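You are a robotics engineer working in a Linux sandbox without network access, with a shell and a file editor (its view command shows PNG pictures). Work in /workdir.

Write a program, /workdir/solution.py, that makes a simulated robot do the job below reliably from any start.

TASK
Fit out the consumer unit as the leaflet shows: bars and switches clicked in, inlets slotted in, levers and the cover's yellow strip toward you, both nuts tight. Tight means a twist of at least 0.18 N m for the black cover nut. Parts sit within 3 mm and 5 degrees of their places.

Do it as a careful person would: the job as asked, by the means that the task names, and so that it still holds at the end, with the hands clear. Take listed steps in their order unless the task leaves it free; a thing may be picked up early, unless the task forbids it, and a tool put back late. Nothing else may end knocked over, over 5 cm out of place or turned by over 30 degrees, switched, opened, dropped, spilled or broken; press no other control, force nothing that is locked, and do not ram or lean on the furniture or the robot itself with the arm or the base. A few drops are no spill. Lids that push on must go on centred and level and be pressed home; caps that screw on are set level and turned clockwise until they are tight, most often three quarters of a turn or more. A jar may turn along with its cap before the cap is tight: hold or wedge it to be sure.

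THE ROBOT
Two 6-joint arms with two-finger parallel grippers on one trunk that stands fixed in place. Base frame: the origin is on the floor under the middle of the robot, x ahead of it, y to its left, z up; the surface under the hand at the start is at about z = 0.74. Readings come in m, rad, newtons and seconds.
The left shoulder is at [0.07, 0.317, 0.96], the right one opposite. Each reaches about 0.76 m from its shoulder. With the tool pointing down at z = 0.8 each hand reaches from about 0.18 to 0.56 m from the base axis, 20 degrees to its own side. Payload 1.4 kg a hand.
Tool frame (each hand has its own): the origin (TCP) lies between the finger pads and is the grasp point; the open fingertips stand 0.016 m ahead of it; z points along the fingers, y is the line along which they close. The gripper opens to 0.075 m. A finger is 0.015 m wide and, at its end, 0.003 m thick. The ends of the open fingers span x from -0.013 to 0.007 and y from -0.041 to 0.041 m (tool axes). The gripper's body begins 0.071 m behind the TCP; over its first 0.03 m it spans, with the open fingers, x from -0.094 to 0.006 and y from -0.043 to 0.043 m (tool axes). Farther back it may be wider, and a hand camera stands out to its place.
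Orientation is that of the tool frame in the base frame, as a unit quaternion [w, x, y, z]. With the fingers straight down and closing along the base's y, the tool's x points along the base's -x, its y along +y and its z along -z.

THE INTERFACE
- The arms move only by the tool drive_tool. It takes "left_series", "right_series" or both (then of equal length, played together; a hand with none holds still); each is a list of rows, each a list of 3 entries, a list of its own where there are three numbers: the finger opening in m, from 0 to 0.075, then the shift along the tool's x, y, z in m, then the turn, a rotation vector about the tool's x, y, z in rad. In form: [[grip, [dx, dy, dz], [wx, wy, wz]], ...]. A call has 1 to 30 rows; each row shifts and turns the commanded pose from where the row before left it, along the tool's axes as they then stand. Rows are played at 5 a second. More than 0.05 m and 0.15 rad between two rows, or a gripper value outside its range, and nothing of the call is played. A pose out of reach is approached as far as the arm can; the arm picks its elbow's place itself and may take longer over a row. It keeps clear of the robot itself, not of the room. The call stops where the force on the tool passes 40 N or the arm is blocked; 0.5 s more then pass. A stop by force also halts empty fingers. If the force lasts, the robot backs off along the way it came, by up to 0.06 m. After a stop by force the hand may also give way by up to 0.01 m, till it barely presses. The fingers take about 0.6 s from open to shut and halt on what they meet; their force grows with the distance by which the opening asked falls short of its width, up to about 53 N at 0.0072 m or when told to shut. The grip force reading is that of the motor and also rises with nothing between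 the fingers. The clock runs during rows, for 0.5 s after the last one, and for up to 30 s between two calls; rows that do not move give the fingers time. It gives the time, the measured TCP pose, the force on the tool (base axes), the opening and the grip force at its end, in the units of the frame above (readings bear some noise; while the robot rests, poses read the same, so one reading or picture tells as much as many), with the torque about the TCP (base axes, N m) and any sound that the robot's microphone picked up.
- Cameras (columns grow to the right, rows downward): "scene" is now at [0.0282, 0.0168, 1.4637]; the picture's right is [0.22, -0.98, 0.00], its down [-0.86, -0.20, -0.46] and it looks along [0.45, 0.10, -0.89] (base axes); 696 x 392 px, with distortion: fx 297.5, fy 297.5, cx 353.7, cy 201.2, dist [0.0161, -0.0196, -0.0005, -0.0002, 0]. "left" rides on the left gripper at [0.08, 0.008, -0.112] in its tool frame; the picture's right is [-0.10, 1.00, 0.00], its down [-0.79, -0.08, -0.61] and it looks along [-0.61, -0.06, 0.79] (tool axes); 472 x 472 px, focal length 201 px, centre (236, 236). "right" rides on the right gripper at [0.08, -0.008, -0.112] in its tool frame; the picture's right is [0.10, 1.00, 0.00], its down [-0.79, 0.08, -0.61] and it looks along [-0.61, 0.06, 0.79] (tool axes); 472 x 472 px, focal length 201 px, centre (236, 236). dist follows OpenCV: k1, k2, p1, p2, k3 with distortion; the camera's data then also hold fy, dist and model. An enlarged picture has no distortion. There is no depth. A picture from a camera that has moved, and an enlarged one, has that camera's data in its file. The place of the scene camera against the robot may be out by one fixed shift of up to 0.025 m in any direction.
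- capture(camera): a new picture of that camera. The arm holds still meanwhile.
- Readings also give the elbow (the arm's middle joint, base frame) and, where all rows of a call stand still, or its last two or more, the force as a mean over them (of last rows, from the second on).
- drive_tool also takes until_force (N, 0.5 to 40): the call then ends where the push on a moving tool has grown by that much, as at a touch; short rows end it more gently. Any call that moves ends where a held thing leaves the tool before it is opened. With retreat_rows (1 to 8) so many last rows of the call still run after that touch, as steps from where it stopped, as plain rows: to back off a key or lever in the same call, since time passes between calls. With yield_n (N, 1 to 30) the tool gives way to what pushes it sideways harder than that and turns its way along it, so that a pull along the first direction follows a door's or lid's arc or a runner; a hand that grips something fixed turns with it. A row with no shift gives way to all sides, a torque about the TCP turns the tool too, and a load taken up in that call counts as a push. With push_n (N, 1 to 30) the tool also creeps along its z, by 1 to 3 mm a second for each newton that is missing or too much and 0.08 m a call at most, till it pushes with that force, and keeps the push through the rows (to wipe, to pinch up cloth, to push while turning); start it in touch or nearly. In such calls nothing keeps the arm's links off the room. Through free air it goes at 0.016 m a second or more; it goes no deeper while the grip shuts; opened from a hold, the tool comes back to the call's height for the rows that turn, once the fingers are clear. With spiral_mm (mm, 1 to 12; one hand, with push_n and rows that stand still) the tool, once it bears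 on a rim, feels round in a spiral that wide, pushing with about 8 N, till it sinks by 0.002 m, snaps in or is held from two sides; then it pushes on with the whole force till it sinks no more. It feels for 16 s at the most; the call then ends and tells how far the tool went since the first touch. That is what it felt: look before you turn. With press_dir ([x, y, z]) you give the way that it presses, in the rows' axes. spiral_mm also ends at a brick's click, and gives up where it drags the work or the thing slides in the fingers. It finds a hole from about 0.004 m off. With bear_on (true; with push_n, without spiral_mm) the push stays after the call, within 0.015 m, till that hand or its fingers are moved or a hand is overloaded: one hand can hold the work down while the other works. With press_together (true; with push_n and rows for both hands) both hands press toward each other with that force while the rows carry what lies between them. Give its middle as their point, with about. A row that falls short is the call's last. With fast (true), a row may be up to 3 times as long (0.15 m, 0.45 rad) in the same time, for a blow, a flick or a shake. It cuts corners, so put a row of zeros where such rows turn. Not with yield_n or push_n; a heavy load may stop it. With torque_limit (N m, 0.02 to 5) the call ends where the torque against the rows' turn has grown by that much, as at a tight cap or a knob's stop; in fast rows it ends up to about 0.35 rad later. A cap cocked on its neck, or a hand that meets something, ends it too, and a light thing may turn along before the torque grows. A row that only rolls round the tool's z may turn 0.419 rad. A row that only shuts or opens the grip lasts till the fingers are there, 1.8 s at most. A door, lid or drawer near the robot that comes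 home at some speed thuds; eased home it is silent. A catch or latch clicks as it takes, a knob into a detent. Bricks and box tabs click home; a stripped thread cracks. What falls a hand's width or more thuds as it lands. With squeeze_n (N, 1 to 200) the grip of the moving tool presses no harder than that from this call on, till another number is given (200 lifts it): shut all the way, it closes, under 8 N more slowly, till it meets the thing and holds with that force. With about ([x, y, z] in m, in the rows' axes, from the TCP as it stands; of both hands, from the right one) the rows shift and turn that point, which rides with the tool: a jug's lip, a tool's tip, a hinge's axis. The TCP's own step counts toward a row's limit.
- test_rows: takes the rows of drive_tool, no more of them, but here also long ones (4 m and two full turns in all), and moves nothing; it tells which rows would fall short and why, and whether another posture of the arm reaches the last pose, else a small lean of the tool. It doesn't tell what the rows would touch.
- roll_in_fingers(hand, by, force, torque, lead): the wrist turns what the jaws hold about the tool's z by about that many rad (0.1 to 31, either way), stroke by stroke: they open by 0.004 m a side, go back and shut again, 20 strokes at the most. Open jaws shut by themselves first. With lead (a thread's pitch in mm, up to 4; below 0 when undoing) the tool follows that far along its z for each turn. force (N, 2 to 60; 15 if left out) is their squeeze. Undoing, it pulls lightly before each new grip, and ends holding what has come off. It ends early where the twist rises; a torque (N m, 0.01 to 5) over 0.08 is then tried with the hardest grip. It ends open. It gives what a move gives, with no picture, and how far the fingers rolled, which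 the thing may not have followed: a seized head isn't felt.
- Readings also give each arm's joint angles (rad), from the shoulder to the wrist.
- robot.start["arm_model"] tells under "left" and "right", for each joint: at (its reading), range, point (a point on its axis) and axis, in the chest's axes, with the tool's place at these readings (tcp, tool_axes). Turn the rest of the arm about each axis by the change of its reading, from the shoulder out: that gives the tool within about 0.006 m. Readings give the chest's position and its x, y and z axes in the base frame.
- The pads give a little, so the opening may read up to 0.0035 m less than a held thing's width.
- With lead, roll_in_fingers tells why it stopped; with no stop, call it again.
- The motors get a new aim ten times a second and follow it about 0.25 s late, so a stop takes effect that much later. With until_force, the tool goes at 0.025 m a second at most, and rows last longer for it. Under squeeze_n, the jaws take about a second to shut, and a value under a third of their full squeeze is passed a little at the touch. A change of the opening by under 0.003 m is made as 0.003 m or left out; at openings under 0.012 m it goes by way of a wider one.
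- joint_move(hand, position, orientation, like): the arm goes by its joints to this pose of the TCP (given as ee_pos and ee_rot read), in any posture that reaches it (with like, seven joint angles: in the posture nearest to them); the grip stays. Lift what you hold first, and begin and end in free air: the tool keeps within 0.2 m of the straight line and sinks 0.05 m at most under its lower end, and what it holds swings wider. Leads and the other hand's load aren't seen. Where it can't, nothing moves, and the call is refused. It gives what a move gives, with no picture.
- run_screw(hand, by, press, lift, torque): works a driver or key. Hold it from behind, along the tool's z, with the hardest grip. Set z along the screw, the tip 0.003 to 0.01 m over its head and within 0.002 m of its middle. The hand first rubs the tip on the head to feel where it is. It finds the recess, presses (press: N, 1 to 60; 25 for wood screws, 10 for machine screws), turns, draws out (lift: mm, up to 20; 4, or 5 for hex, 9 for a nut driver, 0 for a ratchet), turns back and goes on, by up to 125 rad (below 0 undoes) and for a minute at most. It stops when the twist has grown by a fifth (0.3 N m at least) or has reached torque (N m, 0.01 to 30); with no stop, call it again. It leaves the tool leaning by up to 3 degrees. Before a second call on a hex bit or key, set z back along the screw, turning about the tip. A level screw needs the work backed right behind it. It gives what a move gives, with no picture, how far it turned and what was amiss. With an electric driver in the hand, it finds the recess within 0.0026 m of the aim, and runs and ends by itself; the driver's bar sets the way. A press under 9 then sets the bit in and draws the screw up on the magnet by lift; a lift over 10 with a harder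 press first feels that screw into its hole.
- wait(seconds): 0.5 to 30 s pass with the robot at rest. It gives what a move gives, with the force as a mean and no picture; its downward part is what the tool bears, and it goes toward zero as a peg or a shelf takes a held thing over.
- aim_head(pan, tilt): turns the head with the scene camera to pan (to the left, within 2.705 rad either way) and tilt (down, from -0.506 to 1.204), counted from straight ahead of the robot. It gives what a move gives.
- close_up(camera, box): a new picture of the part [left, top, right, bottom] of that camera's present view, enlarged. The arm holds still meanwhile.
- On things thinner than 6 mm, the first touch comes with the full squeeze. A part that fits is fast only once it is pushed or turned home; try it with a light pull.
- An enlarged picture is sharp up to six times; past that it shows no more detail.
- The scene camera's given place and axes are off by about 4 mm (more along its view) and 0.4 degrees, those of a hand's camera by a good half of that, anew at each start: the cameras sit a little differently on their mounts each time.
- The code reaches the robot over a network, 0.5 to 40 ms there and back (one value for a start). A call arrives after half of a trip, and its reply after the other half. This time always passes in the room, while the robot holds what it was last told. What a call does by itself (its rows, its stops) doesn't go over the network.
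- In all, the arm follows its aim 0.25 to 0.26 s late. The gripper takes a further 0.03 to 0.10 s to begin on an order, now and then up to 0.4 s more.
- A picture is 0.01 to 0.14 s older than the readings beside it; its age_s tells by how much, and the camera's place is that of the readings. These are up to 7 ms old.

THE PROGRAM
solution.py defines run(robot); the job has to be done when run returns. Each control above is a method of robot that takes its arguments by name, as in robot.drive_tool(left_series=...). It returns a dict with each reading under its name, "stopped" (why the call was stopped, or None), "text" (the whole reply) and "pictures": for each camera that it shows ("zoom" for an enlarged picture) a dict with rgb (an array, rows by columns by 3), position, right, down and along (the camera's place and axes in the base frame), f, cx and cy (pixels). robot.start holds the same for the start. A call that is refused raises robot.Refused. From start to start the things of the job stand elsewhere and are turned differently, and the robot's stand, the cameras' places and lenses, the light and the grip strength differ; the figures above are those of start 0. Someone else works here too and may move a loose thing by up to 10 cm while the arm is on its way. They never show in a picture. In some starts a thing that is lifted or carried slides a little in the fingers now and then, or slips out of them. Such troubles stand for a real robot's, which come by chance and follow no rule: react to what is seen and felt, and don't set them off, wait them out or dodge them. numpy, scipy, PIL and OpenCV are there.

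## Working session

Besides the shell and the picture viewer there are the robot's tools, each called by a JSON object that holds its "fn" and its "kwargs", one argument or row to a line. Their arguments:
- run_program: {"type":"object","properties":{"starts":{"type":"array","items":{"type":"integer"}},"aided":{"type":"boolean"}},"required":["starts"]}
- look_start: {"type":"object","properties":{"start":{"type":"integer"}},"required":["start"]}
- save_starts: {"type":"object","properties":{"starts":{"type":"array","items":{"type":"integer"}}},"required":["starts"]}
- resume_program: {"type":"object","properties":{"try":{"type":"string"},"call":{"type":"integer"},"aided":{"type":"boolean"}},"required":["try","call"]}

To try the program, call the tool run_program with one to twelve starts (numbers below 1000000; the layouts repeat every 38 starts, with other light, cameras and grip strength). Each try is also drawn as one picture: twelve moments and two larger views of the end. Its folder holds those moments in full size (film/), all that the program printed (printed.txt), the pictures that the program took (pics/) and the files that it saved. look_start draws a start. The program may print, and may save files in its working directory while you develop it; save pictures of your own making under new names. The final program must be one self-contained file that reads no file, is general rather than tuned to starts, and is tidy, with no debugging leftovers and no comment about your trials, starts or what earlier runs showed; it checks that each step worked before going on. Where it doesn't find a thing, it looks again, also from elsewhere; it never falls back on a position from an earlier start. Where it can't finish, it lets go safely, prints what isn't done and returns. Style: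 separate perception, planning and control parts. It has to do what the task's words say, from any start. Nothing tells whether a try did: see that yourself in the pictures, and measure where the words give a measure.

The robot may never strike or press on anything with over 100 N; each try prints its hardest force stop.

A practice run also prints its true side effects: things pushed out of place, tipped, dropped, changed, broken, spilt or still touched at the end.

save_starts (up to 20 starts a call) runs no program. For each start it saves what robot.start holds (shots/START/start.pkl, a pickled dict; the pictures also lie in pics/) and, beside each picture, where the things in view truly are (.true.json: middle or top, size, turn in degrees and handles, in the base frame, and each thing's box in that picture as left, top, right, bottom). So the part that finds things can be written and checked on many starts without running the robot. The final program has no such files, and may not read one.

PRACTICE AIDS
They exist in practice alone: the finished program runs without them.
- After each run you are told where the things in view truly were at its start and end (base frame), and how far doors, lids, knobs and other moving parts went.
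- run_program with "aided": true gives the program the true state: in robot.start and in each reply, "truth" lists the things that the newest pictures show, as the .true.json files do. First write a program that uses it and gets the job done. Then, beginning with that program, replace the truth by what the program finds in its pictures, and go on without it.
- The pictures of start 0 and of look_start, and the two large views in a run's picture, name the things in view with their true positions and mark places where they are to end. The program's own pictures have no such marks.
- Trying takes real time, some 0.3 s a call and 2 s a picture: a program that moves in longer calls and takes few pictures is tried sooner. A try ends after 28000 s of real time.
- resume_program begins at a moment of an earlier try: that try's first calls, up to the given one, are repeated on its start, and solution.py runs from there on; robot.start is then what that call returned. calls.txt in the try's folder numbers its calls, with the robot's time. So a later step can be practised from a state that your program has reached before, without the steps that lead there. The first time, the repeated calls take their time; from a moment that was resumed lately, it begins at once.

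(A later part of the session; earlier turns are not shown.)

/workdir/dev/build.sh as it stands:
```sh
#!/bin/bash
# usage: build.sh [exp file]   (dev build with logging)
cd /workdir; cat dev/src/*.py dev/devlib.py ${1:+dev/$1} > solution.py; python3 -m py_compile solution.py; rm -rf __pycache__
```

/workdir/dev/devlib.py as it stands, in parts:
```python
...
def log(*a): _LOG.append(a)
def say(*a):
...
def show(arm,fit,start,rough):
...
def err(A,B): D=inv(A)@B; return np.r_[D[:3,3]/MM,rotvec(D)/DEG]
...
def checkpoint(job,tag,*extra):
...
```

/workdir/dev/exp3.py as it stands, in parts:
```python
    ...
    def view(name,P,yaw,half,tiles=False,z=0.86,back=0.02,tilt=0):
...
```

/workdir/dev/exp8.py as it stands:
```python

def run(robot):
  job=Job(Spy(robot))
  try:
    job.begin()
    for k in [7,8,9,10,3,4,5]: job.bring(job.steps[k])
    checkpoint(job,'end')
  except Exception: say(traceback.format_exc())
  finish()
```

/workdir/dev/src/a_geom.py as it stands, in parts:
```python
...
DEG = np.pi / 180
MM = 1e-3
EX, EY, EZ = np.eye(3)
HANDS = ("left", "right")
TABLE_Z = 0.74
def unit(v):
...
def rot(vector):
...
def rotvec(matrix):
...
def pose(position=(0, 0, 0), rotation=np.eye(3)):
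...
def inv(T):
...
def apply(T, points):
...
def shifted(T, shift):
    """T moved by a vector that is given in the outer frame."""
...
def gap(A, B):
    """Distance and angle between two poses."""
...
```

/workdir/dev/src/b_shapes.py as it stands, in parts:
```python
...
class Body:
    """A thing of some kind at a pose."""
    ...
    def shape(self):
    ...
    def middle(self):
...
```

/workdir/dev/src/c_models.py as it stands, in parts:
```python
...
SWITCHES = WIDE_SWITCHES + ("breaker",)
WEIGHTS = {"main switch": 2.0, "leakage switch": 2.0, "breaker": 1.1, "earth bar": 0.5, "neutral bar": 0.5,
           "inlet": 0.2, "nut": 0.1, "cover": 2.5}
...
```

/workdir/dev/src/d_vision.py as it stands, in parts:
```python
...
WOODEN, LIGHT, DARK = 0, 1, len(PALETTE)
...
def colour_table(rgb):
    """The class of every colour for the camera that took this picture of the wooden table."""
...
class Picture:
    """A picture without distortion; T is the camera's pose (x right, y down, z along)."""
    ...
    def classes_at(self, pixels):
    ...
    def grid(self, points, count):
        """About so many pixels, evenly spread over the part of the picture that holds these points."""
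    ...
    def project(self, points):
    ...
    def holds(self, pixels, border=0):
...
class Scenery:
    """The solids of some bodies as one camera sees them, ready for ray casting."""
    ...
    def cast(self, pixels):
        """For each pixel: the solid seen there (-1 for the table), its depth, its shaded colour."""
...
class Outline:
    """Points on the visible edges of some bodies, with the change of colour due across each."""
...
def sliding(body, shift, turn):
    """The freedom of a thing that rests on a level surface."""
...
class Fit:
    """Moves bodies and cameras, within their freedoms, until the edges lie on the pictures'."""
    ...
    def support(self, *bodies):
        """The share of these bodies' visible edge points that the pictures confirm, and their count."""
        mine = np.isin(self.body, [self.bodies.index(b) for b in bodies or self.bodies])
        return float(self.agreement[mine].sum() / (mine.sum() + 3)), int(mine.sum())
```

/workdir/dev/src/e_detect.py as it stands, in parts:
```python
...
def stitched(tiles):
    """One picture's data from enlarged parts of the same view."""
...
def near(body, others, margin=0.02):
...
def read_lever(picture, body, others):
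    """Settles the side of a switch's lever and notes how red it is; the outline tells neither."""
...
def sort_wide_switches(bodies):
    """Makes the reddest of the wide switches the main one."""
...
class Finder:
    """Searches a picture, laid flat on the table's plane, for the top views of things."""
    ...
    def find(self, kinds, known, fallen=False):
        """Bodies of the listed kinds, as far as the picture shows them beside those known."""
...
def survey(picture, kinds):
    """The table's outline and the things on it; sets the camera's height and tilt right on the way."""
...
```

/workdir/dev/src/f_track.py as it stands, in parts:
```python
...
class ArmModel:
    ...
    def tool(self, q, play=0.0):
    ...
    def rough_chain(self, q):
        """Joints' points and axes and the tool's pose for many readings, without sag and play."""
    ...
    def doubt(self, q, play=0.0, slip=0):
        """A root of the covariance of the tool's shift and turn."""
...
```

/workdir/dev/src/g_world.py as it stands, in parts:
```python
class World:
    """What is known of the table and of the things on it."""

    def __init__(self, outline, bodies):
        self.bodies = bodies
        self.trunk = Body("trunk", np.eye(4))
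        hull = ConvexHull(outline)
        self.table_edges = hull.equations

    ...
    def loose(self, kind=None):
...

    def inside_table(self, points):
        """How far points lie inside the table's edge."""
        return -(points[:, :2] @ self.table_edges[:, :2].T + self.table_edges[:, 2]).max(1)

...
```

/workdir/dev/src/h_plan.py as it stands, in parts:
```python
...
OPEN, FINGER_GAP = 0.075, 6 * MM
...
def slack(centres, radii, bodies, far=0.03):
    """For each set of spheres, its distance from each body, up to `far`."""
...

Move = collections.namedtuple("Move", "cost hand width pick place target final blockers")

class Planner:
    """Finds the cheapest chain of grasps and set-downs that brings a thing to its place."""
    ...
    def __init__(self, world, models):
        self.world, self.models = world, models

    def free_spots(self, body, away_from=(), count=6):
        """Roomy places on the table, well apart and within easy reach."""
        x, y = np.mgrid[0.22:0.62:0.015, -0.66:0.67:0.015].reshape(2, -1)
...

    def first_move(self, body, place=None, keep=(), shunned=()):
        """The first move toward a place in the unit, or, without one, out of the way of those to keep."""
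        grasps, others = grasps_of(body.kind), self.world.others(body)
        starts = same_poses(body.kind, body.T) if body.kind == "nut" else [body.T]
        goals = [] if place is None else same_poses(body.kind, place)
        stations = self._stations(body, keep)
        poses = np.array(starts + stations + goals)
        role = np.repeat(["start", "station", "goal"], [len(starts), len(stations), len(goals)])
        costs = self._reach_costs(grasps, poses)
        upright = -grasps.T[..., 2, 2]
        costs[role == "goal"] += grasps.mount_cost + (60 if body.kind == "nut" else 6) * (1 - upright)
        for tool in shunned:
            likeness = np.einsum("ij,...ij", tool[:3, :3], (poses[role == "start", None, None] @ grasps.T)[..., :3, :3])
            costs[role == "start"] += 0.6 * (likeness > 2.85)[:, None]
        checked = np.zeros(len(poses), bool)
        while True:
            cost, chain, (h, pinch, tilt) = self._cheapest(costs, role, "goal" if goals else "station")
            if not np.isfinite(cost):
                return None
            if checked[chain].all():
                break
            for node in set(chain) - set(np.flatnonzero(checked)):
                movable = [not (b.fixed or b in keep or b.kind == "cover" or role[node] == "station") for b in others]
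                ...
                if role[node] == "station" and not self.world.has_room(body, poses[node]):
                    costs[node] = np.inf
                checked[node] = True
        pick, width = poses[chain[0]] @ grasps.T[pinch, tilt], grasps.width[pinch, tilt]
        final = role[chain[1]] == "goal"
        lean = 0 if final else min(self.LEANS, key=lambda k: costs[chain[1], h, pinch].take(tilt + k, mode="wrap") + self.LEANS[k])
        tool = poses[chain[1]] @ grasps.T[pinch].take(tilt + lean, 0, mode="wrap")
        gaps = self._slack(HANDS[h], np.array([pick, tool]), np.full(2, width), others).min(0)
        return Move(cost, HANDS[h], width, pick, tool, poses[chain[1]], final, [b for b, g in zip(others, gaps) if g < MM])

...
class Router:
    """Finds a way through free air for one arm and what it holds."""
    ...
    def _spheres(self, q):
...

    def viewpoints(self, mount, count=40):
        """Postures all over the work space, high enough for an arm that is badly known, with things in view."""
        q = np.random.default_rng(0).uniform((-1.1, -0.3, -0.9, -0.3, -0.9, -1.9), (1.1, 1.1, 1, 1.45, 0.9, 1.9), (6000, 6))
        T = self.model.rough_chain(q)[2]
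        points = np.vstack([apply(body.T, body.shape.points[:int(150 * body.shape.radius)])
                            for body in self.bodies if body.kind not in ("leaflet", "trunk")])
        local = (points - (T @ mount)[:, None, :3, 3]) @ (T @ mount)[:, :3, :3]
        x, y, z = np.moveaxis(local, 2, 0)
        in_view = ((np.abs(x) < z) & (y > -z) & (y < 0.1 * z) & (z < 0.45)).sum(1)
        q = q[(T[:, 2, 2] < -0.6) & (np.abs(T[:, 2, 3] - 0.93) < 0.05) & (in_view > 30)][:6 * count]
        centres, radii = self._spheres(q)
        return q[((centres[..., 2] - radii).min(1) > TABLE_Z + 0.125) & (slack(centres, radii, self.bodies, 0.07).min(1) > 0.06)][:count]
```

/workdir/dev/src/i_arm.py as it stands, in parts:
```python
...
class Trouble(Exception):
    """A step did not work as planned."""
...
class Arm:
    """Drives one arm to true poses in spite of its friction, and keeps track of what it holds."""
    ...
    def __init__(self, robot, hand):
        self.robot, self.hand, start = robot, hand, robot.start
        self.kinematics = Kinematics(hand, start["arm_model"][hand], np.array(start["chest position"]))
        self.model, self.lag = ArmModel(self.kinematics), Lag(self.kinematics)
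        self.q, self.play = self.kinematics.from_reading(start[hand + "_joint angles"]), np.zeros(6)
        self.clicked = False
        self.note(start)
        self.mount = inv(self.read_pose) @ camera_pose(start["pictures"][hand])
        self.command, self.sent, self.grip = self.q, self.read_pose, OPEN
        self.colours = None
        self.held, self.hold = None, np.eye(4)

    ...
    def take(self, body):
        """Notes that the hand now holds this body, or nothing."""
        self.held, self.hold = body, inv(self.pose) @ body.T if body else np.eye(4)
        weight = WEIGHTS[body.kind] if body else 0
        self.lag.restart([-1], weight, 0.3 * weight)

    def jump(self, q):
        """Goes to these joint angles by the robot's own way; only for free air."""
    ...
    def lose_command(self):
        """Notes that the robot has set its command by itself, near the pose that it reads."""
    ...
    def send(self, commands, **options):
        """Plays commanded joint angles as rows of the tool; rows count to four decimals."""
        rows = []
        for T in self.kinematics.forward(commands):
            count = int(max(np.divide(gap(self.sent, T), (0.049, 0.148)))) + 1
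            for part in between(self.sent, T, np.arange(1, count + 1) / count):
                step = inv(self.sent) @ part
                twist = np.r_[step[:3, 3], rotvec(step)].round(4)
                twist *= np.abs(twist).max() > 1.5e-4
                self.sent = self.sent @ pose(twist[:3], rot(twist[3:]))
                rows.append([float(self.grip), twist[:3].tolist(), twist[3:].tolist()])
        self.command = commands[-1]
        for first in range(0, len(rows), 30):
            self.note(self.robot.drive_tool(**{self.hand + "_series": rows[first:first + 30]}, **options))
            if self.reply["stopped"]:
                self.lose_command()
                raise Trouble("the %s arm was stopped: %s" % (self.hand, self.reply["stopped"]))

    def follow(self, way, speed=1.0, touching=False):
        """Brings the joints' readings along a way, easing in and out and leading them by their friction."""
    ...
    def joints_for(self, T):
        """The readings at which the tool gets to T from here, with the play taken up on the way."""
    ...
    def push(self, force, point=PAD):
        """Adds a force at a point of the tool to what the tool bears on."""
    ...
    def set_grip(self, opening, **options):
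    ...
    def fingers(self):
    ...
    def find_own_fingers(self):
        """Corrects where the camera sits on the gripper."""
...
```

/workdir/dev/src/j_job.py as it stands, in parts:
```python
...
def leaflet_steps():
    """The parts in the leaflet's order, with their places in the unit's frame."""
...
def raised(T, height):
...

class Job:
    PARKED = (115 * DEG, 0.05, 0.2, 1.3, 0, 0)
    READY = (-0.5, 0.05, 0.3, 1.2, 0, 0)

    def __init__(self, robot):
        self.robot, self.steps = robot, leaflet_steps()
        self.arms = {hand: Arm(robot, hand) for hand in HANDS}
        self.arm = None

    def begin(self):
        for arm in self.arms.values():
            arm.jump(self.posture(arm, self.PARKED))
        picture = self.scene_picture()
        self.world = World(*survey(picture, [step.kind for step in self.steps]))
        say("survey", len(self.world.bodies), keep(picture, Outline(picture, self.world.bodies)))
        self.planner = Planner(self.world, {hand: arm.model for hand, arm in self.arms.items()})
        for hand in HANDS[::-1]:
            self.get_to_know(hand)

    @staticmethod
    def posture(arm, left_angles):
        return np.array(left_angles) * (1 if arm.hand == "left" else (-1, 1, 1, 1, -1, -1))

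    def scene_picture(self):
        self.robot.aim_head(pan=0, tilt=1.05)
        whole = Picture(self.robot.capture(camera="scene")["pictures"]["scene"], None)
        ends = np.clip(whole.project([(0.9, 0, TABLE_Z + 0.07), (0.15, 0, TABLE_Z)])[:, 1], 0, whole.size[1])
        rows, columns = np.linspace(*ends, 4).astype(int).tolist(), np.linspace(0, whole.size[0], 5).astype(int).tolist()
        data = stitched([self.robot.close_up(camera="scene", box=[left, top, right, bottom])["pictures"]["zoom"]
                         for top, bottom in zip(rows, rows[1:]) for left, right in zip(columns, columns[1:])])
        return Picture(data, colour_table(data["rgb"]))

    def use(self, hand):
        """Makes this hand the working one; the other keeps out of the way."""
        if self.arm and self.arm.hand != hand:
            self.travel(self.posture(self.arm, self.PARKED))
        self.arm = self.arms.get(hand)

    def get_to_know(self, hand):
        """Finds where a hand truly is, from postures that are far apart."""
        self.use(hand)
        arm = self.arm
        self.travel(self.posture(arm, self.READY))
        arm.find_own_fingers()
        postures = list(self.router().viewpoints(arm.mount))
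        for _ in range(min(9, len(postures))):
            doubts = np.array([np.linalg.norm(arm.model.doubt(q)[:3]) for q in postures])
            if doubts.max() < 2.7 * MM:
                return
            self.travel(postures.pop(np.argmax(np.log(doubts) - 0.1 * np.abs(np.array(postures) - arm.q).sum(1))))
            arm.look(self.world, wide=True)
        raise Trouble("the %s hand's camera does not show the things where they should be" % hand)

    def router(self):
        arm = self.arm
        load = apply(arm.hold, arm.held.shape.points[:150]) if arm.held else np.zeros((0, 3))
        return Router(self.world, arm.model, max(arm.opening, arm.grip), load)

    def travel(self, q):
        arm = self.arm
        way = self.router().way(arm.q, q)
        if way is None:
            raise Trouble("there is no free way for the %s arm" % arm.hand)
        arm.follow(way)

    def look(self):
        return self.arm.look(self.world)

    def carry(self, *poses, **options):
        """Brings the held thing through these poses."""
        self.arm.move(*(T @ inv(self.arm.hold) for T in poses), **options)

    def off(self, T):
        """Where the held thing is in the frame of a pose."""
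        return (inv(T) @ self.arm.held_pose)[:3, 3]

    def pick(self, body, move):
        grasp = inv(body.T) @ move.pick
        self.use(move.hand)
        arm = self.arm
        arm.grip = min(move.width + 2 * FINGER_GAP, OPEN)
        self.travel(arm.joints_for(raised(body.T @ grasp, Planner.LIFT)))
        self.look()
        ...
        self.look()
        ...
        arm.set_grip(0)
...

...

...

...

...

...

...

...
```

```bash
cd /workdir/dev; cat > ed.py <<'EOF'
import glob
def F(k): return glob.glob('/workdir/dev/src/%s_*.py'%k)[0]
def sub(k,a,b,c=1):
    f=F(k); s=open(f).read(); assert a in s,(f,a); open(f,'w').write(s.replace(a,b,c))
def span(k,a,b,new):
    """replace from a up to (not including) b; b None = end of file"""
    f=F(k); s=open(f).read(); i=s.index(a); j=len(s) if b is None else s.index(b,i+1); open(f,'w').write(s[:i]+new+s[j:])
EOF
python3 - <<'EOF'
from ed import *
sub('g','''    def __init__(self, outline, bodies):
        self.bodies = bodies
''','''    def __init__(self, outline, bodies, kinds):
        self.bodies, self.kinds = bodies, kinds
        self.lost_at = []  # where the missing things were last known to be
''')
sub('g','''    def inside_table(self''','''    def missing(self, held=()):
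        known = collections.Counter(body.kind for body in self.bodies + list(held))
        return list((collections.Counter(self.kinds) - known).elements())

    def lose(self, body):
        self.bodies = [other for other in self.bodies if other is not body]
        self.lost_at.append(body.middle)

    def notice_gaps(self, picture):
        """Counts the loose things as lost in whose place the picture shows bare table."""
        for body in self.loose():
            corners = apply(body.T, body.shape.corners)
            if picture.holds(picture.project(corners)).mean() > 0.5:
                pixels, _ = picture.grid(corners, 200)
                mine = Scenery(picture, [body]).cast(pixels)[0] >= 0
                wood = (picture.classes_at(pixels[mine]) == WOODEN).sum() / (mine.sum() + 10)
                if wood > 0.2: say("  wood", body.kind, wood, picture.f)
                if wood > 0.4:
                    self.lose(body)

    def review(self, picture):
        """Counts the loose things as lost whose edges the picture does not show."""
        for body in self.loose():
            twin = Body(body.kind, body.T)
            support, count = Fit([picture], [twin], [sliding(twin, 2 * MM, 2 * DEG)], self.others(body), (4, 3)).support()
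            if support < 0.5 and count > 25:
                say("  review", body.kind, support, count)
                self.lose(body)

    def spots_in_view(self, picture, spots):
        pixels = picture.project(spots)
        return picture.holds(pixels, 0.08 * picture.size) & (Scenery(picture, self.others(None)).cast(pixels)[0] < 0)

    def hiding_places(self, scene):
        """Spots all over the table, weighted by how likely a thing lies there that the scene picture missed."""
        x, y = np.mgrid[0.14:0.8:0.02, -0.7:0.71:0.02].reshape(2, -1)
        spots = np.column_stack([x, y, np.full_like(x, TABLE_Z + 0.01)])
        spots = spots[(self.inside_table(spots + np.outer(x < 0.25, 0.05 * EX)) > 0) & (slack(spots[:, None], 0.0, self.bodies).min(1) > 0.008)]
        weights = 0.1 + ~self.spots_in_view(scene, spots) + 3 * (spots[:, 0] < 0.22) * (spots[:, 1] > -0.2)
        for place in self.lost_at:
            weights += 5 * np.exp(-(np.linalg.norm((spots - place)[:, :2], axis=1) / 0.1) ** 2)
        return spots, weights

    def inside_table(self''')
span('h','    def viewpoints(self',None,'''    def viewpoints(self, mount, points, count=240):
        """Postures all over the work space, high enough for an arm that is badly known, and which points each has in view."""
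        q = np.random.default_rng(0).uniform((-1.1, -0.3, -0.9, -0.3, -0.9, -1.9), (1.1, 1.1, 1, 1.45, 0.9, 1.9), (25 * count, 6))
        T = self.model.rough_chain(q)[2]
        q = q[(T[:, 2, 2] < -0.6) & (np.abs(T[:, 2, 3] - 0.93) < 0.05)][:count]
        centres, radii = self._spheres(q)
        q = q[((centres[..., 2] - radii).min(1) > TABLE_Z + 0.125) & (slack(centres, radii, self.bodies, 0.07).min(1) > 0.06)]
        cameras = self.model.rough_chain(q)[2] @ mount
        x, y, z = np.moveaxis((points - cameras[:, None, :3, 3]) @ cameras[:, :3, :3], 2, 0)
        return q, (np.abs(x) < 0.8 * z) & (y > -z) & (y < 0.1 * z) & (z < 0.42)
''')
sub('h','''"cost hand width pick place target final blockers")''','''"cost grasp hand width pick place target final blockers")''')
sub('h','''return Move(cost, HANDS[h],''','''return Move(cost, (h, pinch, tilt), HANDS[h],''')
sub('h','''    def first_move(self, body, place=None, keep=(), shunned=()):''','''    def first_move(self, body, place=None, keep=(), grasp=None):''')
sub('h','''        for tool in shunned:
            likeness = np.einsum("ij,...ij", tool[:3, :3], (poses[role == "start", None, None] @ grasps.T)[..., :3, :3])
            costs[role == "start"] += 0.6 * (likeness > 2.85)[:, None]
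''','''        for hand, tool in self.shunned:
            for node in np.flatnonzero(np.linalg.norm(poses[:, :3, 3] - tool[:3, 3], axis=1) < 0.09):
                tools = poses[node] @ grasps.T
                alike = np.einsum("ij,...ij", tool[:3, :3], tools[..., :3, :3]) > 2.9
                costs[node, HANDS.index(hand)] += 0.6 * alike * (np.linalg.norm(tools[..., :3, 3] - tool[:3, 3], axis=-1) < 0.02)
        if grasp:
            costs[role == "start"] = np.inf
            costs[(0,) + grasp] = 0
''')
sub('h','''        self.world, self.models = world, models

    def free_spots''','''        self.world, self.models = world, models
        self.shunned = []  # hands and tool poses that have failed

    def free_spots''')
sub('i','''                self.lose_command()
                raise''','''                self.lose_command()
                self.slipped |= "left the tool" in self.reply["stopped"]
                raise''')
sub('i','''        self.clicked = False
''','''        self.clicked = self.slipped = False
''')
sub('i','''        weight = WEIGHTS''','''        self.slipped = False
        weight = WEIGHTS''')
span('j','class Job:',None,'''class Job:
    PARKED = (115 * DEG, 0.05, 0.2, 1.3, 0, 0)
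    READY = (-0.5, 0.05, 0.3, 1.2, 0, 0)

    def __init__(self, robot):
        self.robot, self.steps = robot, leaflet_steps()
        self.arms = {hand: Arm(robot, hand) for hand in HANDS}
        self.arm = None

    def begin(self):
        for arm in self.arms.values():
            arm.jump(self.posture(arm, self.PARKED))
        self.head = Head(self.robot)
        picture, kinds = self.head.picture(), [step.kind for step in self.steps]
        self.world = World(*survey(picture, kinds), kinds)
        self.head.T = picture.T
        say("survey", len(self.world.bodies), keep(picture, Outline(picture, self.world.bodies)))
        self.planner = Planner(self.world, {hand: arm.model for hand, arm in self.arms.items()})
        for hand in HANDS[::-1]:
            self.get_to_know(hand)
        self.search_with_hands(picture)

    @staticmethod
    def posture(arm, left_angles):
        return np.array(left_angles) * (1 if arm.hand == "left" else (-1, 1, 1, 1, -1, -1))

    def use(self, hand):
        """Makes this hand the working one; the other keeps out of the way."""
        if self.arm and self.arm.hand != hand:
            self.travel(self.posture(self.arm, self.PARKED))
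        self.arm = self.arms.get(hand)

    def get_to_know(self, hand):
        """Finds where a hand truly is, from postures that are far apart."""
        self.use(hand)
        arm = self.arm
        self.travel(self.posture(arm, self.READY))
        arm.find_own_fingers()
        marks = [apply(body.T, body.shape.points[:int(150 * body.shape.radius)]) for body in self.world.bodies if body.kind != "leaflet"]
        postures, in_view = self.router(arm).viewpoints(arm.mount, np.vstack(marks))
        postures = list(postures[in_view.sum(1) > 25][:40])
        for _ in range(min(9, len(postures))):
            doubts = np.array([np.linalg.norm(arm.model.doubt(q)[:3]) for q in postures])
            if doubts.max() < 2.7 * MM:
                return
            self.travel(postures.pop(np.argmax(np.log(doubts) - 0.1 * np.abs(np.array(postures) - arm.q).sum(1))))
            arm.look(self.world, wide=True)
        raise Trouble("the %s hand's camera does not show the things where they should be" % hand)

    def router(self, arm):
        load = apply(arm.hold, arm.held.shape.points[:150]) if arm.held else np.zeros((0, 3))
        return Router(self.world, arm.model, max(arm.opening, arm.grip), load)

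    def travel(self, q):
        arm = self.arm
        way = self.router(arm).way(arm.q, q)
        if way is None:
            raise Trouble("there is no free way for the %s arm" % arm.hand)
        arm.follow(way)

    def look(self):
        fit = self.arm.look(self.world)
        if fit.good:
            self.world.notice_gaps(fit.picture)
        return fit

    def missing(self):
        return self.world.missing(arm.held for arm in self.arms.values() if arm.held)

    def find_in(self, finder, occluders=()):
        found = finder.find(self.missing(), self.world.bodies + list(occluders), fallen=True)
        say("  found", [(b.kind, b.middle / MM, b.T[2, :3], b.q) for b in found], keep(finder.picture, Outline(finder.picture, self.world.bodies + found)))
        self.world.bodies += found
        sort_wide_switches(self.world.loose())

    def search_with_hands(self, scene, views=8):
        """Looks for missing things with the hands' cameras, in the likeliest places first."""
        spots, weights = self.world.hiding_places(scene)
        for _ in range(views):
            if not self.missing():
                break
            options = []
            for arm in self.arms.values():
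                postures, in_view = self.router(arm).viewpoints(arm.mount, spots, 600)
                cameras = (arm.model.rough_chain(postures)[2] @ arm.mount)[:, None, :3, 3]
                worth = (in_view * unit(cameras - spots)[..., 2] ** 3) @ weights * (1.5 if arm is self.arm else 1)
                options.append((worth.max(), arm.hand, postures[worth.argmax()]))
            _, hand, posture = max(options, key=lambda option: option[0])
            self.use(hand)
            self.travel(posture)
            picture = self.look().picture
            self.find_in(Finder(picture, picture.T[:2, 3] - 0.35, picture.T[:2, 3] + 0.35), self.arm.fingers())
            weights *= np.where(self.world.spots_in_view(picture, spots), 0.2, 1) * np.where(picture.holds(picture.project(spots)), 0.6, 1)
        self.world.lost_at = []

    def take_stock(self):
        """Checks all things on the table anew and searches for those that are missing."""
        self.use(None)
        picture = self.head.picture()
        self.world.review(picture)
        self.find_in(Finder(picture))
        self.search_with_hands(picture)

    def look_around(self):
        """Looks with the hand's and the scene camera before the hand goes down."""
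        before = len(self.world.bodies)
        fit = self.look()
        self.world.notice_gaps(self.head.picture(2, 1))
        if len(self.world.bodies) < before or self.world.lost_at:
            raise Trouble("a %s is no longer where it was" % self.missing()[0])
        if not fit.good:
            self.planner.shunned.append((self.arm.hand, raised(self.arm.pose, -Planner.LIFT)))
            raise Trouble("the %s hand's camera does not show the things where they should be" % self.arm.hand)
        return fit

    def carry(self, *poses, **options):
        """Brings the held thing through these poses."""
        self.arm.move(*(T @ inv(self.arm.hold) for T in poses), **options)

    def off(self, T):
        """Where the held thing is in the frame of a pose."""
        return (inv(T) @ self.arm.held_pose)[:3, 3]

    def identify(self, body, fit):
        """Makes sure of a loose thing's place, and of a switch's kind and side; tells whether these were as known."""
        kind, T = body.kind, body.T
        others = near(body, self.world.bodies) + self.arm.fingers()
        if fit.support(body)[0] < 0.55:
            self.world.lose(body)
            self.find_in(Finder(fit.picture, body.middle[:2] - 0.2, body.middle[:2] + 0.2), self.arm.fingers())
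            if self.missing():
                raise Trouble("the %s is not where it should be" % kind)
            self.world.lost_at = []
            return False
        if kind in SWITCHES:
            read_lever(fit.picture, body, others)
            sort_wide_switches(self.world.loose())
        return body.kind == kind and gap(body.T, T)[1] < 1

    def pick(self, body, move):
        """Lifts a thing; gives False if it has to be planned anew."""
        grasp = inv(body.T) @ move.pick
        self.use(move.hand)
        arm = self.arm
        arm.grip = min(move.width + 2 * FINGER_GAP, OPEN)
        self.travel(arm.joints_for(raised(body.T @ grasp, Planner.LIFT)))
        if not self.identify(body, self.look_around()):
            return False
        arm.move(raised(body.T @ grasp, 0.035), body.T @ grasp)
        self.look()
        say("  at", err(body.T @ grasp, arm.pose))
        if 1.5 * MM < gap(arm.pose, body.T @ grasp)[0] < 7 * MM:
            arm.move(body.T @ grasp)
        if gap(arm.pose, body.T @ grasp)[0] > 4 * MM:
            self.planner.shunned.append((arm.hand, move.pick))
            raise Trouble("the fingers did not get round the %s" % body.kind)
        arm.set_grip(0)
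        if not -4 * MM < arm.opening - move.width < 2 * MM:
            self.planner.shunned.append((arm.hand, move.pick))
            arm.set_grip(max(arm.opening, move.width) + 2 * FINGER_GAP)
            raise Trouble("the fingers did not close on the %s" % body.kind)
        self.world.bodies = [other for other in self.world.bodies if other is not body]
        self.taken = Body(body.kind, body.T), move.grasp
        miss = inv(arm.pose) @ body.T @ grasp
        body.T = arm.pose @ pose(miss[:3, 3] * (1, 0, 1), rot(rotvec(miss) * EY)) @ inv(grasp)
        arm.take(body)
        arm.move(raised(arm.pose, Planner.LIFT))
        self.look()
        say("  hold", err(np.eye(4), arm.hold @ grasp), arm.opening / MM, 'w', arm.lag.values[-1])
        return True

    def let_go(self):
        arm, body = self.arm, self.arm.held
        body.T = arm.held_pose
        arm.set_grip(arm.opening + 2 * FINGER_GAP)
        arm.take(None)
        self.world.bodies.append(body)
        arm.move(raised(arm.pose, Planner.LIFT))

    def set_down(self, move):
        arm, body = self.arm, self.arm.held
        self.travel(arm.joints_for(raised(move.place, Planner.LIFT)))
        self.look_around()
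        T = move.place @ arm.hold
        T = raised(T, TABLE_Z - MM - apply(T, body.shape.corners)[..., 2].min())
        self.carry(T, touching=True)
        say("  down", err(T, arm.held_pose), 'w', arm.lag.values[-1])
        self.let_go()
        body.T = shifted(move.target, (body.middle - apply(move.target, body.shape.middle)) * (1, 1, 0))
        fit = self.look()
        say("  rests", fit.support(body))
        self.identify(body, fit)

    def hover(self, T, tolerance=1.2 * MM):
        """Brings the held thing to a pose in free air, as exactly as the joints allow."""
        for _ in range(3):
            self.carry(T)
            say("  hover", err(T, self.arm.held_pose))
            if np.abs(self.off(T)[:2]).max() < tolerance:
                break

    def mount(self, step, move):
        arm, body, seat = self.arm, self.arm.held, move.target
        aside = self.world.unit.T[:3, 0] * 3.5 * MM * (body.kind in SWITCHES)
        self.travel(arm.joints_for(shifted(seat @ inv(arm.hold), 2 * aside + Planner.LIFT * EZ)))
        self.look()
        self.carry(shifted(seat, aside + max(0.035, step.mouth + 0.015) * EZ))
        self.look()
        checkpoint(self, "hover", step, move)
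        self.insert(step, seat)

    def wiggle(self, T, radius):
        angles = np.linspace(0, 4 * np.pi, 13)
        self.carry(*[T @ pose(radius * np.array([np.cos(a), np.sin(a), 0])) for a in angles], T, speed=0.05, touching=True)

    def insert(self, step, seat):
        arm, body = self.arm, self.arm.held
        arm.clicked = False
        for attempt in range(5):
            self.hover(raised(seat, step.mouth + 6 * MM))
            self.carry(raised(seat, step.mouth - 7 * MM), speed=0.1, touching=True)
            say("  mouth", err(seat, arm.held_pose))
            if self.off(seat)[2] > step.mouth - 3.5 * MM:
                self.wiggle(raised(seat, step.mouth - 7 * MM), 2.5 * MM)
                say("  wiggled", err(seat, arm.held_pose))
            self.look()
            say("  seen", err(seat, arm.held_pose))
            if self.off(seat)[2] < step.mouth - 3.0 * MM:
                break
            self.carry(raised(seat, step.mouth + 12 * MM))
            self.look()
        if step.mouth > 0.01:
            self.carry(raised(seat, -MM), speed=0.15, touching=True)
            self.look()
            say("  seat", err(seat, arm.held_pose))
        else:
            checkpoint(self, "seat", step, seat)
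            for k in range(8):
                arm.push(-5 * EZ)
                say("  press", 5 * k + 5, err(seat, arm.held_pose), arm.force)
                if arm.clicked or np.linalg.norm(arm.force) > 32:
                    break
            self.carry(seat, touching=True)
            self.look()
            say("  eased", err(seat, arm.held_pose))
        self.let_go()
        body.T, body.fixed = seat, True
        say("  sits", self.look().support(body))

    def choose(self, step):
        place = self.world.unit.T @ step.place
        options = [(move, body) for body in self.world.loose(step.kind) if (move := self.planner.first_move(body, place))]
        if not options:
            raise Trouble("no %s is within reach" % step.kind)
        move, body = min(options, key=lambda option: option[0].cost)
        keep = []
        while move and move.blockers:
            keep.append(body)
            body = move.blockers[0]
            move = self.planner.first_move(body, None, keep)
        if not move:
            raise Trouble("a %s is in the way" % body.kind)
        return body, move

    def recover(self):
        """Gets back to empty hands and a known table."""
        arm = self.arm
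        if arm and arm.held and (arm.slipped or arm.opening < 3 * MM):
            arm.held.T = arm.held_pose
            self.world.lose(arm.held)
            arm.take(None)
            arm.set_grip(arm.opening + 2 * FINGER_GAP)
        if arm and arm.pose[2, 3] < TABLE_Z + 0.11:
            arm.move(raised(arm.pose, Planner.LIFT))
        self.take_stock()
        for arm in self.arms.values():
            if arm.held:
                self.use(arm.hand)
                body, grasp = self.taken
                move = self.planner.first_move(body, grasp=grasp)
                if not move:
                    raise Trouble("there is no room to put the %s down" % body.kind)
                self.set_down(move)

    def bring(self, step):
        troubled = False
        for _ in range(12):
            try:
                if troubled:
                    self.recover()
                    troubled = False
                checkpoint(self, "move", step)
                body, move = self.choose(step)
                say(step.name, "call", self.robot.n, body.kind, body.middle / MM, move.hand, move.cost, "final" * int(move.final), 'tilt %.0f' % (np.arccos(-move.pick[2, 2]) / DEG), move.width / MM)
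                if not self.pick(body, move):
                    continue
                if move.final:
                    return self.mount(step, move)
                self.set_down(move)
            except Trouble as trouble:
                say("TROUBLE", trouble)
                troubled = True
        raise Trouble("gave up")
''')
s=open(F('i')).read()
s+='''

class Head:
    """The scene camera, aimed at the table once and for all."""

    def __init__(self, robot):
        self.robot, self.colours = robot, None
        robot.aim_head(pan=0, tilt=1.05)
        whole = Picture(robot.capture(camera="scene")["pictures"]["scene"], None)
        self.T, self.width = whole.T, whole.size[0]
        self.band = np.clip(whole.project([(0.9, 0, TABLE_Z + 0.07), (0.15, 0, TABLE_Z)])[:, 1], 0, whole.size[1])

    def picture(self, across=4, down=3):
        """The table, put together from so many enlarged parts."""
        rows = np.linspace(*self.band, down + 1).astype(int).tolist()
        columns = np.linspace(0, self.width, across + 1).astype(int).tolist()
        data = stitched([self.robot.close_up(camera="scene", box=[left, top, right, bottom])["pictures"]["zoom"]
                         for top, bottom in zip(rows, rows[1:]) for left, right in zip(columns, columns[1:])])
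        if self.colours is None:
            self.colours = colour_table(data["rgb"])
        return Picture(data, self.colours, self.T)
'''
open(F('i'),'w').write(s)
sub('d','''[self.bodies.index(b) for b in bodies or self.bodies])''','''[k for k, body in enumerate(self.bodies) if body in bodies or not bodies])''')
EOF
./build.sh exp8.py
```

```text
(no output)
```

{"fn": "run_program", "kwargs": {
  "starts": [22,0]
}}

```text
start 22: the program ran to its end; ended at 177 s after 109 calls; force stops 0; side effects: cu main0 is still touched; picture: runs/018_start22/film.png
truly, at the start (base frame, m): cable inlet middle [0.291, 0.169, 0.758], turned 108.0 degrees; cable inlet middle [0.234, 0.156, 0.758], turned 101.0 degrees; cable inlet middle [0.553, 0.133, 0.758], turned 144.0 degrees; cable inlet middle [0.266, 0.027, 0.758], turned -88.0 degrees; white front cover middle [0.387, -0.382, 0.763], turned -110.0 degrees; red main switch middle [0.603, 0.23, 0.758], turned -100.0 degrees; blue earth leakage switch middle [0.511, 0.412, 0.758], turned 109.0 degrees; narrow circuit breaker middle [0.507, 0.203, 0.776], turned -88.0 degrees; narrow circuit breaker middle [0.374, 0.414, 0.776], turned -87.0 degrees; narrow circuit breaker middle [0.493, 0.297, 0.776], turned -69.0 degrees; blue earth leakage switch middle [0.249, 0.349, 0.758], turned 93.0 degrees; narrow circuit breaker middle [0.363, 0.349, 0.776], turned -94.0 degrees; narrow circuit breaker middle [0.393, 0.273, 0.776], turned -88.0 degrees; narrow circuit breaker middle [0.373, 0.215, 0.776], turned -88.0 degrees; green earth bar middle [0.328, 0.276, 0.746], turned -78.0 degrees; blue neutral bar middle [0.227, 0.461, 0.746], turned -143.0 degrees
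truly, at the end (base frame, m): cable inlet middle [0.291, 0.169, 0.758], turned 108.0 degrees; cable inlet middle [0.234, 0.156, 0.758], turned 101.0 degrees; cable inlet middle [0.266, 0.027, 0.758], turned -88.0 degrees; white front cover middle [0.387, -0.382, 0.763], turned -110.0 degrees; red main switch middle [0.265, -0.126, 0.84], turned 40.0 degrees; blue earth leakage switch middle [0.511, 0.412, 0.758], turned 109.0 degrees; narrow circuit breaker middle [0.262, 0.566, 0.776], turned -40.0 degrees; narrow circuit breaker middle [0.374, 0.414, 0.776], turned -87.0 degrees; narrow circuit breaker middle [0.493, 0.297, 0.776], turned -69.0 degrees; blue earth leakage switch middle [0.249, 0.349, 0.758], turned 93.0 degrees; narrow circuit breaker middle [0.363, 0.349, 0.776], turned -94.0 degrees; narrow circuit breaker middle [0.429, 0.506, 0.776], turned 120.0 degrees; narrow circuit breaker middle [0.373, 0.215, 0.776], turned -88.0 degrees; green earth bar middle [0.328, 0.276, 0.746], turned -78.0 degrees; blue neutral bar middle [0.227, 0.461, 0.746], turned -143.0 degrees; blue neutral bar middle [0.315, 0.456, 0.746], turned 165.0 degrees

start 0: the program ran to its end; ended at 579 s after 531 calls; force stops 0; side effects: none; picture: runs/018_start0/film.png
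truly, at the start (base frame, m): cable inlet middle [0.425, 0.303, 0.758], turned 15.0 degrees; cable inlet middle [0.506, -0.029, 0.758], turned -53.0 degrees; cable inlet middle [0.258, 0.074, 0.758], turned -127.0 degrees; cable inlet middle [0.305, 0.14, 0.758], turned -113.0 degrees; white front cover middle [0.497, -0.259, 0.763], turned 166.0 degrees; red main switch middle [0.189, 0.457, 0.758], turned 89.0 degrees; blue earth leakage switch middle [0.651, 0.478, 0.758], turned 16.0 degrees; narrow circuit breaker middle [0.495, 0.404, 0.776], turned -50.0 degrees; narrow circuit breaker middle [0.344, 0.549, 0.776], turned -86.0 degrees; narrow circuit breaker middle [0.303, 0.475, 0.776], turned -78.0 degrees; blue earth leakage switch middle [0.537, 0.286, 0.758], turned -164.0 degrees; narrow circuit breaker middle [0.334, 0.437, 0.776], turned -79.0 degrees; narrow circuit breaker middle [0.35, 0.391, 0.776], turned -83.0 degrees; narrow circuit breaker middle [0.279, 0.309, 0.776], turned -94.0 degrees; green earth bar middle [0.189, 0.551, 0.746], turned -145.0 degrees; blue neutral bar middle [0.451, 0.605, 0.746], turned -13.0 degrees
truly, at the end (base frame, m): cable inlet middle [0.425, 0.303, 0.758], turned 15.0 degrees; cable inlet middle [0.506, -0.029, 0.758], turned -53.0 degrees; cable inlet middle [0.485, 0.235, 0.762], turned 102.0 degrees; cable inlet middle [0.496, 0.18, 0.762], turned -78.0 degrees; white front cover middle [0.497, -0.259, 0.763], turned 166.0 degrees; red main switch middle [0.405, 0.225, 0.783], turned -78.0 degrees; blue earth leakage switch middle [0.651, 0.478, 0.758], turned 16.0 degrees; narrow circuit breaker middle [0.495, 0.404, 0.776], turned -50.0 degrees; narrow circuit breaker middle [0.344, 0.549, 0.776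], turned -86.0 degrees; narrow circuit breaker middle [0.303, 0.475, 0.776], turned -78.0 degrees; blue earth leakage switch middle [0.413, 0.189, 0.783], turned -78.0 degrees; narrow circuit breaker middle [0.334, 0.437, 0.776], turned -79.0 degrees; narrow circuit breaker middle [0.422, 0.145, 0.783], turned -78.0 degrees; narrow circuit breaker middle [0.418, 0.163, 0.783], turned -78.0 degrees; green earth bar middle [0.189, 0.551, 0.746], turned -145.0 degrees; blue neutral bar middle [0.451, 0.605, 0.746], turned -13.0 degrees
```

```bash
cd /workdir; grep -v -E "look #|  at |  hold|CK .* move|  down|mount " runs/018_start22/log.txt | cut -c1-150
```

```text
  16 survey 21 #1
  73 main switch (part 8) call 41 breaker [521.5 207.9 776.5] left 1.03  tilt 5 44.20
  93   wood nut 0.23 466.60
  98   rests (0.84,118)
  99 main switch (part 8) call 59 breaker [408.9 277.8 776.5] left 1.02  tilt 0 44.20
 106   wood inlet 0.33 320.40
 107   wood nut 0.28 466.60
 109   wood inlet 0.36 320.40
 114   wood inlet 0.34 320.40
 127   wood earth bar 0.21 466.60
 127   wood nut 0.30 466.60
 132   wood nut 0.27 320.40
 132   rests (0.86,116)
 133 main switch (part 8) call 78 main switch [618.1 233.0 757.9] left 3.94  tilt 35 44.00
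 137   wood earth bar 0.21 466.60
 153   wood nut 0.20 320.40
 154   wood nut 0.25 466.60
 160   wood nut 0.24 320.40
 160   rests (0.93,96)
 160 main switch (part 8) call 95 main switch [ 281.0 -120.6  757.9] left 2.26  tilt 50 44.20
 164   wood nut 0.21 320.40
 167   wood cover 0.36 320.40
 167   wood main switch 0.47 320.40
 182   wood nut 0.24 466.60
 182 Traceback (most recent call last):
  File "solution.py", line 2026, in run
    for k in [7,8,9,10,3,4,5]: job.bring(job.steps[k])
                               ~~~~~~~~~^^^^^^^^^^^^^^
  File "solution.py", line 1968, in bring
    self.set_down(move)
    ~~~~~~~~~~~~~^^^^^^
  File "solution.py", line 1852, in set_down
    self.look_around()
    ~~~~~~~~~~~~~~~~^^
  File "solution.py", line 1779, in look_around
    raise Trouble("a %s is no longer where it was" % self.missing()[0])
                                                     ~~~~~~~~~~~~~~^^^
IndexError: list index out of range
```

```bash
cd /workdir; grep -v -E "look #|  at |  hold|CK .* move|  down|mount |wood .* 0.[23]" runs/018_start0/log.txt | cut -c1-170; grep -A1 -B3 "wood main" runs/018_start22/log.txt
```

```text
  16 survey 20 #1
  75   found [] #12
  79   found [('main switch', array([174.6, 458.0, 757.9]), array([1.0, 0.0, 0.0]), (0.72, np.float64(0.89)))] #14
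  79 main switch (part 8) call 44 main switch [174.6 458.0 757.9] left 2.35  tilt 30 44.20
 106   rests (0.29,102)
 106   found [] #20
 106 TROUBLE the main switch is not where it should be
 117   found [('main switch', array([278.3, 652.7, 776.5]), array([0.0, 0.0, 1.0]), (0.92, np.float64(0.95)))] #21
 117 main switch (part 8) call 74 main switch [278.3 652.7 776.5] left 1.06 final tilt 0 44.20
 146   CK 88 hover
 148   hover [-0.2  0.4  1.1  0.1  0.1  0.2]
 151   mouth [-1.0  1.3  1.2  0.5  0.2 -0.1]
 152   seen [-0.3  0.1  0.8  0.5  0.4 -0.4]
 152   CK 91 seat
 153   press 5 [ 0.0 -0.5  0.1  0.3  0.3 -0.4] [1.0 0.3 6.3]
 155   press 10 [ 1.0 -0.9  0.1  0.3  0.2 -0.5] [-0.5 -0.2 11.3]
 156   press 15 [ 0.7 -0.6  0.0  0.2  0.1 -0.5] [-2.1  0.3 15.3]
 158    !! 95 drive_tool heard: snap ['heard']
 158   press 20 [-0.4 -1.4 -1.6 -0.0  0.0 -0.4] [-0.2  0.9 21.4]
 161   eased [-0.3  0.3 -0.4  0.2  0.0 -0.6]
 164   sits (0.84,67)
 165 leakage switch (part 9) call 100 leakage switch [522.9 286.3 757.9] left 2.56  tilt 25 44.20
 170   wood nut 0.40 472.90
 188   wood nut 0.44 472.90
 188 TROUBLE a nut is no longer where it was
 201   found [('nut', array([476.9, 523.0, 753.0]), array([0.0, 0.0, 1.0]), (0.86, np.float64(0.63)))] #34
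 218   rests (0.89,123)
 219 leakage switch (part 9) call 136 leakage switch [265.2 -32.4 757.9] left 2.27  tilt 40 44.20
 222   wood nut 0.42 472.90
 222 TROUBLE a nut is no longer where it was
 234   found [('nut', array([476.8, 523.1, 753.0]), array([0.0, 0.0, 1.0]), (0.85, np.float64(0.63)))] #38
 234 leakage switch (part 9) call 155 leakage switch [265.0 -32.3 757.9] left 2.27  tilt 40 44.20
 259   wood nut 0.40 320.40
 260 TROUBLE a nut is no longer where it was
 270   found [('nut', array([435.9, 459.2, 753.0]), array([0.0, 0.0, 1.0]), (0.83, np.float64(0.71)))] #43
 288   rests (0.86,111)
 288 leakage switch (part 9) call 192 leakage switch [ 280.7 -107.2  757.9] left 2.26  tilt 45 44.20
 316   rests (0.86,103)
 316 leakage switch (part 9) call 210 leakage switch [263.6 660.6 776.5] left 1.05 final tilt 0 44.20
 341   CK 225 hover
 343   hover [ 0.4 -0.3  1.8  0.1 -0.1 -0.1]
 346   mouth [-0.0 -0.2  0.8  0.2 -0.1  0.0]
 346   seen [ 0.3 -0.2  0.7  0.2  0.0 -0.1]
 346   CK 228 seat
 348   press 5 [ 0.7 -0.7  0.3  0.0 -0.1 -0.1] [-2.0  0.1  6.2]
 349   press 10 [ 1.7 -0.8  0.1 -0.0 -0.3 -0.1] [ 0.7 -1.1 10.8]
 351   press 15 [ 1.5 -1.1 -0.1 -0.1 -0.3 -0.1] [ 0.6 -0.4 15.3]
 352   press 20 [ 1.4 -1.5 -0.8 -0.2 -0.3 -0.1] [-1.2  0.4 19.7]
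 353    !! 233 drive_tool heard: snap ['heard']
 353   press 25 [ 0.9 -1.8 -2.1 -0.4 -0.3  0.1] [-4.9  1.8 24.8]
 356   eased [-0.6  0.4 -0.4  0.4  0.5 -0.2]
 359   sits (0.86,56)
 360 breaker (part 10) call 238 breaker [265.1 309.8 776.5] left 1.11 final tilt 0 44.20
 375   CK 251 hover
 376   hover [ 0.4  0.1  1.0  0.2 -0.2 -0.3]
 378   mouth [ 0.3  0.7  0.3  0.3 -0.2 -0.0]
 379   seen [ 0.1  0.1  0.2  0.4  0.1 -0.4]
 379   CK 254 seat
 380   press 5 [ 0.3 -0.4 -0.6  0.3  0.0 -0.4] [-0.9  0.0  7.4]
 381   press 10 [ 0.9 -1.4 -1.1  0.1 -0.1 -0.3] [-0.1  0.2 12.6]
 382    !! 257 drive_tool heard: snap ['heard']
 382   press 15 [ 0.4 -2.1 -2.6 -0.1 -0.0 -0.3] [-1.3  0.3 16.0]
 383   eased [ 0.1  0.0 -1.0  0.0  0.3 -0.1]
 386   sits (0.85,48)
 387 breaker (part 11) call 262 breaker [336.5 391.7 776.5] left 1.12 final tilt 0 44.20
 402   CK 275 hover
 404   hover [-0.1 -0.6 -0.7 -0.1  0.2  0.1]
 406   mouth [-0.7 -0.8 -0.2 -0.1  0.2  0.1]
 406   seen [ 0.1 -0.4 -0.1  0.1  0.1 -0.1]
 406   CK 278 seat
 407   press 5 [ 1.7 -0.8 -0.2  0.1 -0.1 -0.4] [0.1 0.0 7.5]
 408   press 10 [ 1.4 -0.5 -1.0  0.0 -0.2 -0.4] [ 2.6 -2.4 13.7]
 409    !! 281 drive_tool heard: snap ['heard']
 409   press 15 [ 1.1 -1.4 -2.2 -0.2 -0.2 -0.5] [-0.3 -0.8 16.5]
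 411   eased [ 0.2  0.0 -0.9  0.1  0.2 -0.4]
 414   sits (0.86,48)
 415 inlet (part 4) call 286 inlet [244.1  75.4 758.0] left 1.09 final tilt 5 14.80
 435   CK 299 hover
 436   hover [-1.3 -2.6  1.6 -0.6  0.2 -0.2]
 437   hover [-0.2 -0.0  0.7 -0.0  0.1 -0.1]
 439   mouth [-0.7 -0.5 18.4 -0.1  0.1 -0.0]
 440   seen [-0.6 -0.1 18.0 -0.2  0.2 -0.2]
 442   seat [-1.1  0.1  0.0  0.0  0.6 -0.1]
 445   sits (0.64,105)
 445 inlet (part 5) call 308 inlet [289.5 140.9 758.0] left 1.17 final tilt 0 14.80
 461   CK 321 hover
 463   hover [ 0.3  0.6  1.1  0.1 -0.1 -0.2]
 464   mouth [ 0.5  0.6 20.0  0.2 -0.2 -0.2]
 465   seen [ 0.6  0.4 19.1  0.1 -0.5 -0.3]
 467   seat [ 1.1 -0.3 -0.5 -0.1 -0.3 -0.2]
 470   sits (0.72,107)
 470 inlet (part 6) call 329 inlet [411.1 303.5 758.0] left 1.32 final tilt 5 14.80
 473   wood nut 0.41 320.40
 474 TROUBLE a nut is no longer where it was
 483   found [('nut', array([435.9, 459.1, 753.0]), array([0.0, 0.0, 1.0]), (0.84, np.float64(0.65)))] #92
 483 inlet (part 6) call 347 inlet [410.9 303.6 758.0] left 1.33 final tilt 5 14.80
 487   wood nut 0.44 320.40
 488   wood nut 0.40 472.90
 488 TROUBLE a nut is no longer where it was
 498   found [('nut', array([435.8, 459.3, 753.0]), array([0.0, 0.0, 1.0]), (0.84, np.float64(0.7)))] #94
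 498 inlet (part 6) call 365 inlet [410.9 303.4 758.0] left 1.32 final tilt 5 14.80
 501   wood nut 0.42 320.40
 502   wood nut 0.40 472.90
 502 TROUBLE a nut is no longer where it was
 510   found [('nut', array([435.9, 459.1, 753.0]), array([0.0, 0.0, 1.0]), (0.85, np.float64(0.69))), ('nut', array([476.9, 522.9, 753.0]), array([0.0, 0.0, 1.0]), (0.87
 510 inlet (part 6) call 383 inlet [411.0 303.4 758.0] left 1.31 final tilt 5 14.80
 514   wood nut 0.40 320.40
 515   wood nut 0.41 472.90
 515 TROUBLE a nut is no longer where it was
 523   found [('nut', array([476.9, 523.0, 753.0]), array([0.0, 0.0, 1.0]), (0.87, np.float64(0.67)))] #98
 523 inlet (part 6) call 401 inlet [410.9 303.5 758.0] left 1.32 final tilt 5 14.80
 527   wood nut 0.43 472.90
 527 TROUBLE a nut is no longer where it was
 535   found [('nut', array([476.6, 522.9, 753.0]), array([0.0, 0.0, 1.0]), (0.84, np.float64(0.64)))] #100
 536 inlet (part 6) call 419 inlet [410.9 303.5 758.0] left 1.32 final tilt 5 14.80
 539   wood nut 0.41 320.40
 540   wood nut 0.41 472.90
 540 TROUBLE a nut is no longer where it was
 547   found [('nut', array([435.9, 459.1, 753.0]), array([0.0, 0.0, 1.0]), (0.84, np.float64(0.67))), ('nut', array([477.0, 523.2, 753.0]), array([0.0, 0.0, 1.0]), (0.86
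 548 inlet (part 6) call 437 inlet [410.9 303.5 758.0] left 1.32 final tilt 5 14.80
 551   wood nut 0.44 320.40
 554   wood nut 0.45 472.90
 554 TROUBLE a nut is no longer where it was
 561   found [('nut', array([435.9, 459.3, 753.0]), array([0.0, 0.0, 1.0]), (0.84, np.float64(0.69))), ('nut', array([476.7, 522.9, 753.0]), array([0.0, 0.0, 1.0]), (0.85
 562 inlet (part 6) call 455 inlet [410.9 303.5 758.0] left 1.32 final tilt 5 14.80
 565   wood nut 0.40 320.40
 566 TROUBLE a nut is no longer where it was
 574   found [('nut', array([435.9, 459.1, 753.0]), array([0.0, 0.0, 1.0]), (0.84, np.float64(0.66)))] #106
 575 inlet (part 6) call 473 inlet [410.9 303.5 758.0] left 1.32 final tilt 5 14.80
 578   wood nut 0.41 320.40
 579   wood nut 0.41 472.90
 579 TROUBLE a nut is no longer where it was
 587   found [('nut', array([476.9, 523.0, 753.0]), array([0.0, 0.0, 1.0]), (0.87, np.float64(0.64))), ('nut', array([435.9, 459.1, 753.0]), array([0.0, 0.0, 1.0]), (0.84
 587 inlet (part 6) call 491 inlet [410.9 303.6 758.0] left 1.33 final tilt 5 14.80
 591   wood nut 0.40 320.40
 591   wood nut 0.42 472.90
 591 TROUBLE a nut is no longer where it was
 600   found [('nut', array([476.9, 522.9, 753.0]), array([0.0, 0.0, 1.0]), (0.88, np.float64(0.64)))] #110
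 600 inlet (part 6) call 509 inlet [410.8 303.6 758.0] left 1.33 final tilt 5 14.80
 604   wood nut 0.46 320.40
 605   wood nut 0.42 472.90
 605 TROUBLE a nut is no longer where it was
 613   found [('nut', array([435.9, 459.2, 753.0]), array([0.0, 0.0, 1.0]), (0.84, np.float64(0.69))), ('nut', array([476.8, 523.0, 753.0]), array([0.0, 0.0, 1.0]), (0.86
 613 inlet (part 6) call 527 inlet [410.9 303.5 758.0] left 1.32 final tilt 5 14.80
 617   wood nut 0.43 320.40
 618   wood nut 0.41 472.90
 618 TROUBLE a nut is no longer where it was
 618 Traceback (most recent call last):
  File "solution.py", line 2026, in run
    for k in [7,8,9,10,3,4,5]: job.bring(job.steps[k])
                               ~~~~~~~~~^^^^^^^^^^^^^^
  File "solution.py", line 1972, in bring
    raise Trouble("gave up")
<run_path>.Trouble: gave up

 164   wood nut 0.21 320.40
 167   look #27 l (0.61,426)  corr [-0.2 -0.7 -0.9] 0.1
 167   wood cover 0.36 320.40
 167   wood main switch 0.47 320.40
 167   at [ 3.0 -1.0 -0.7  0.3  0.6  0.2]
```

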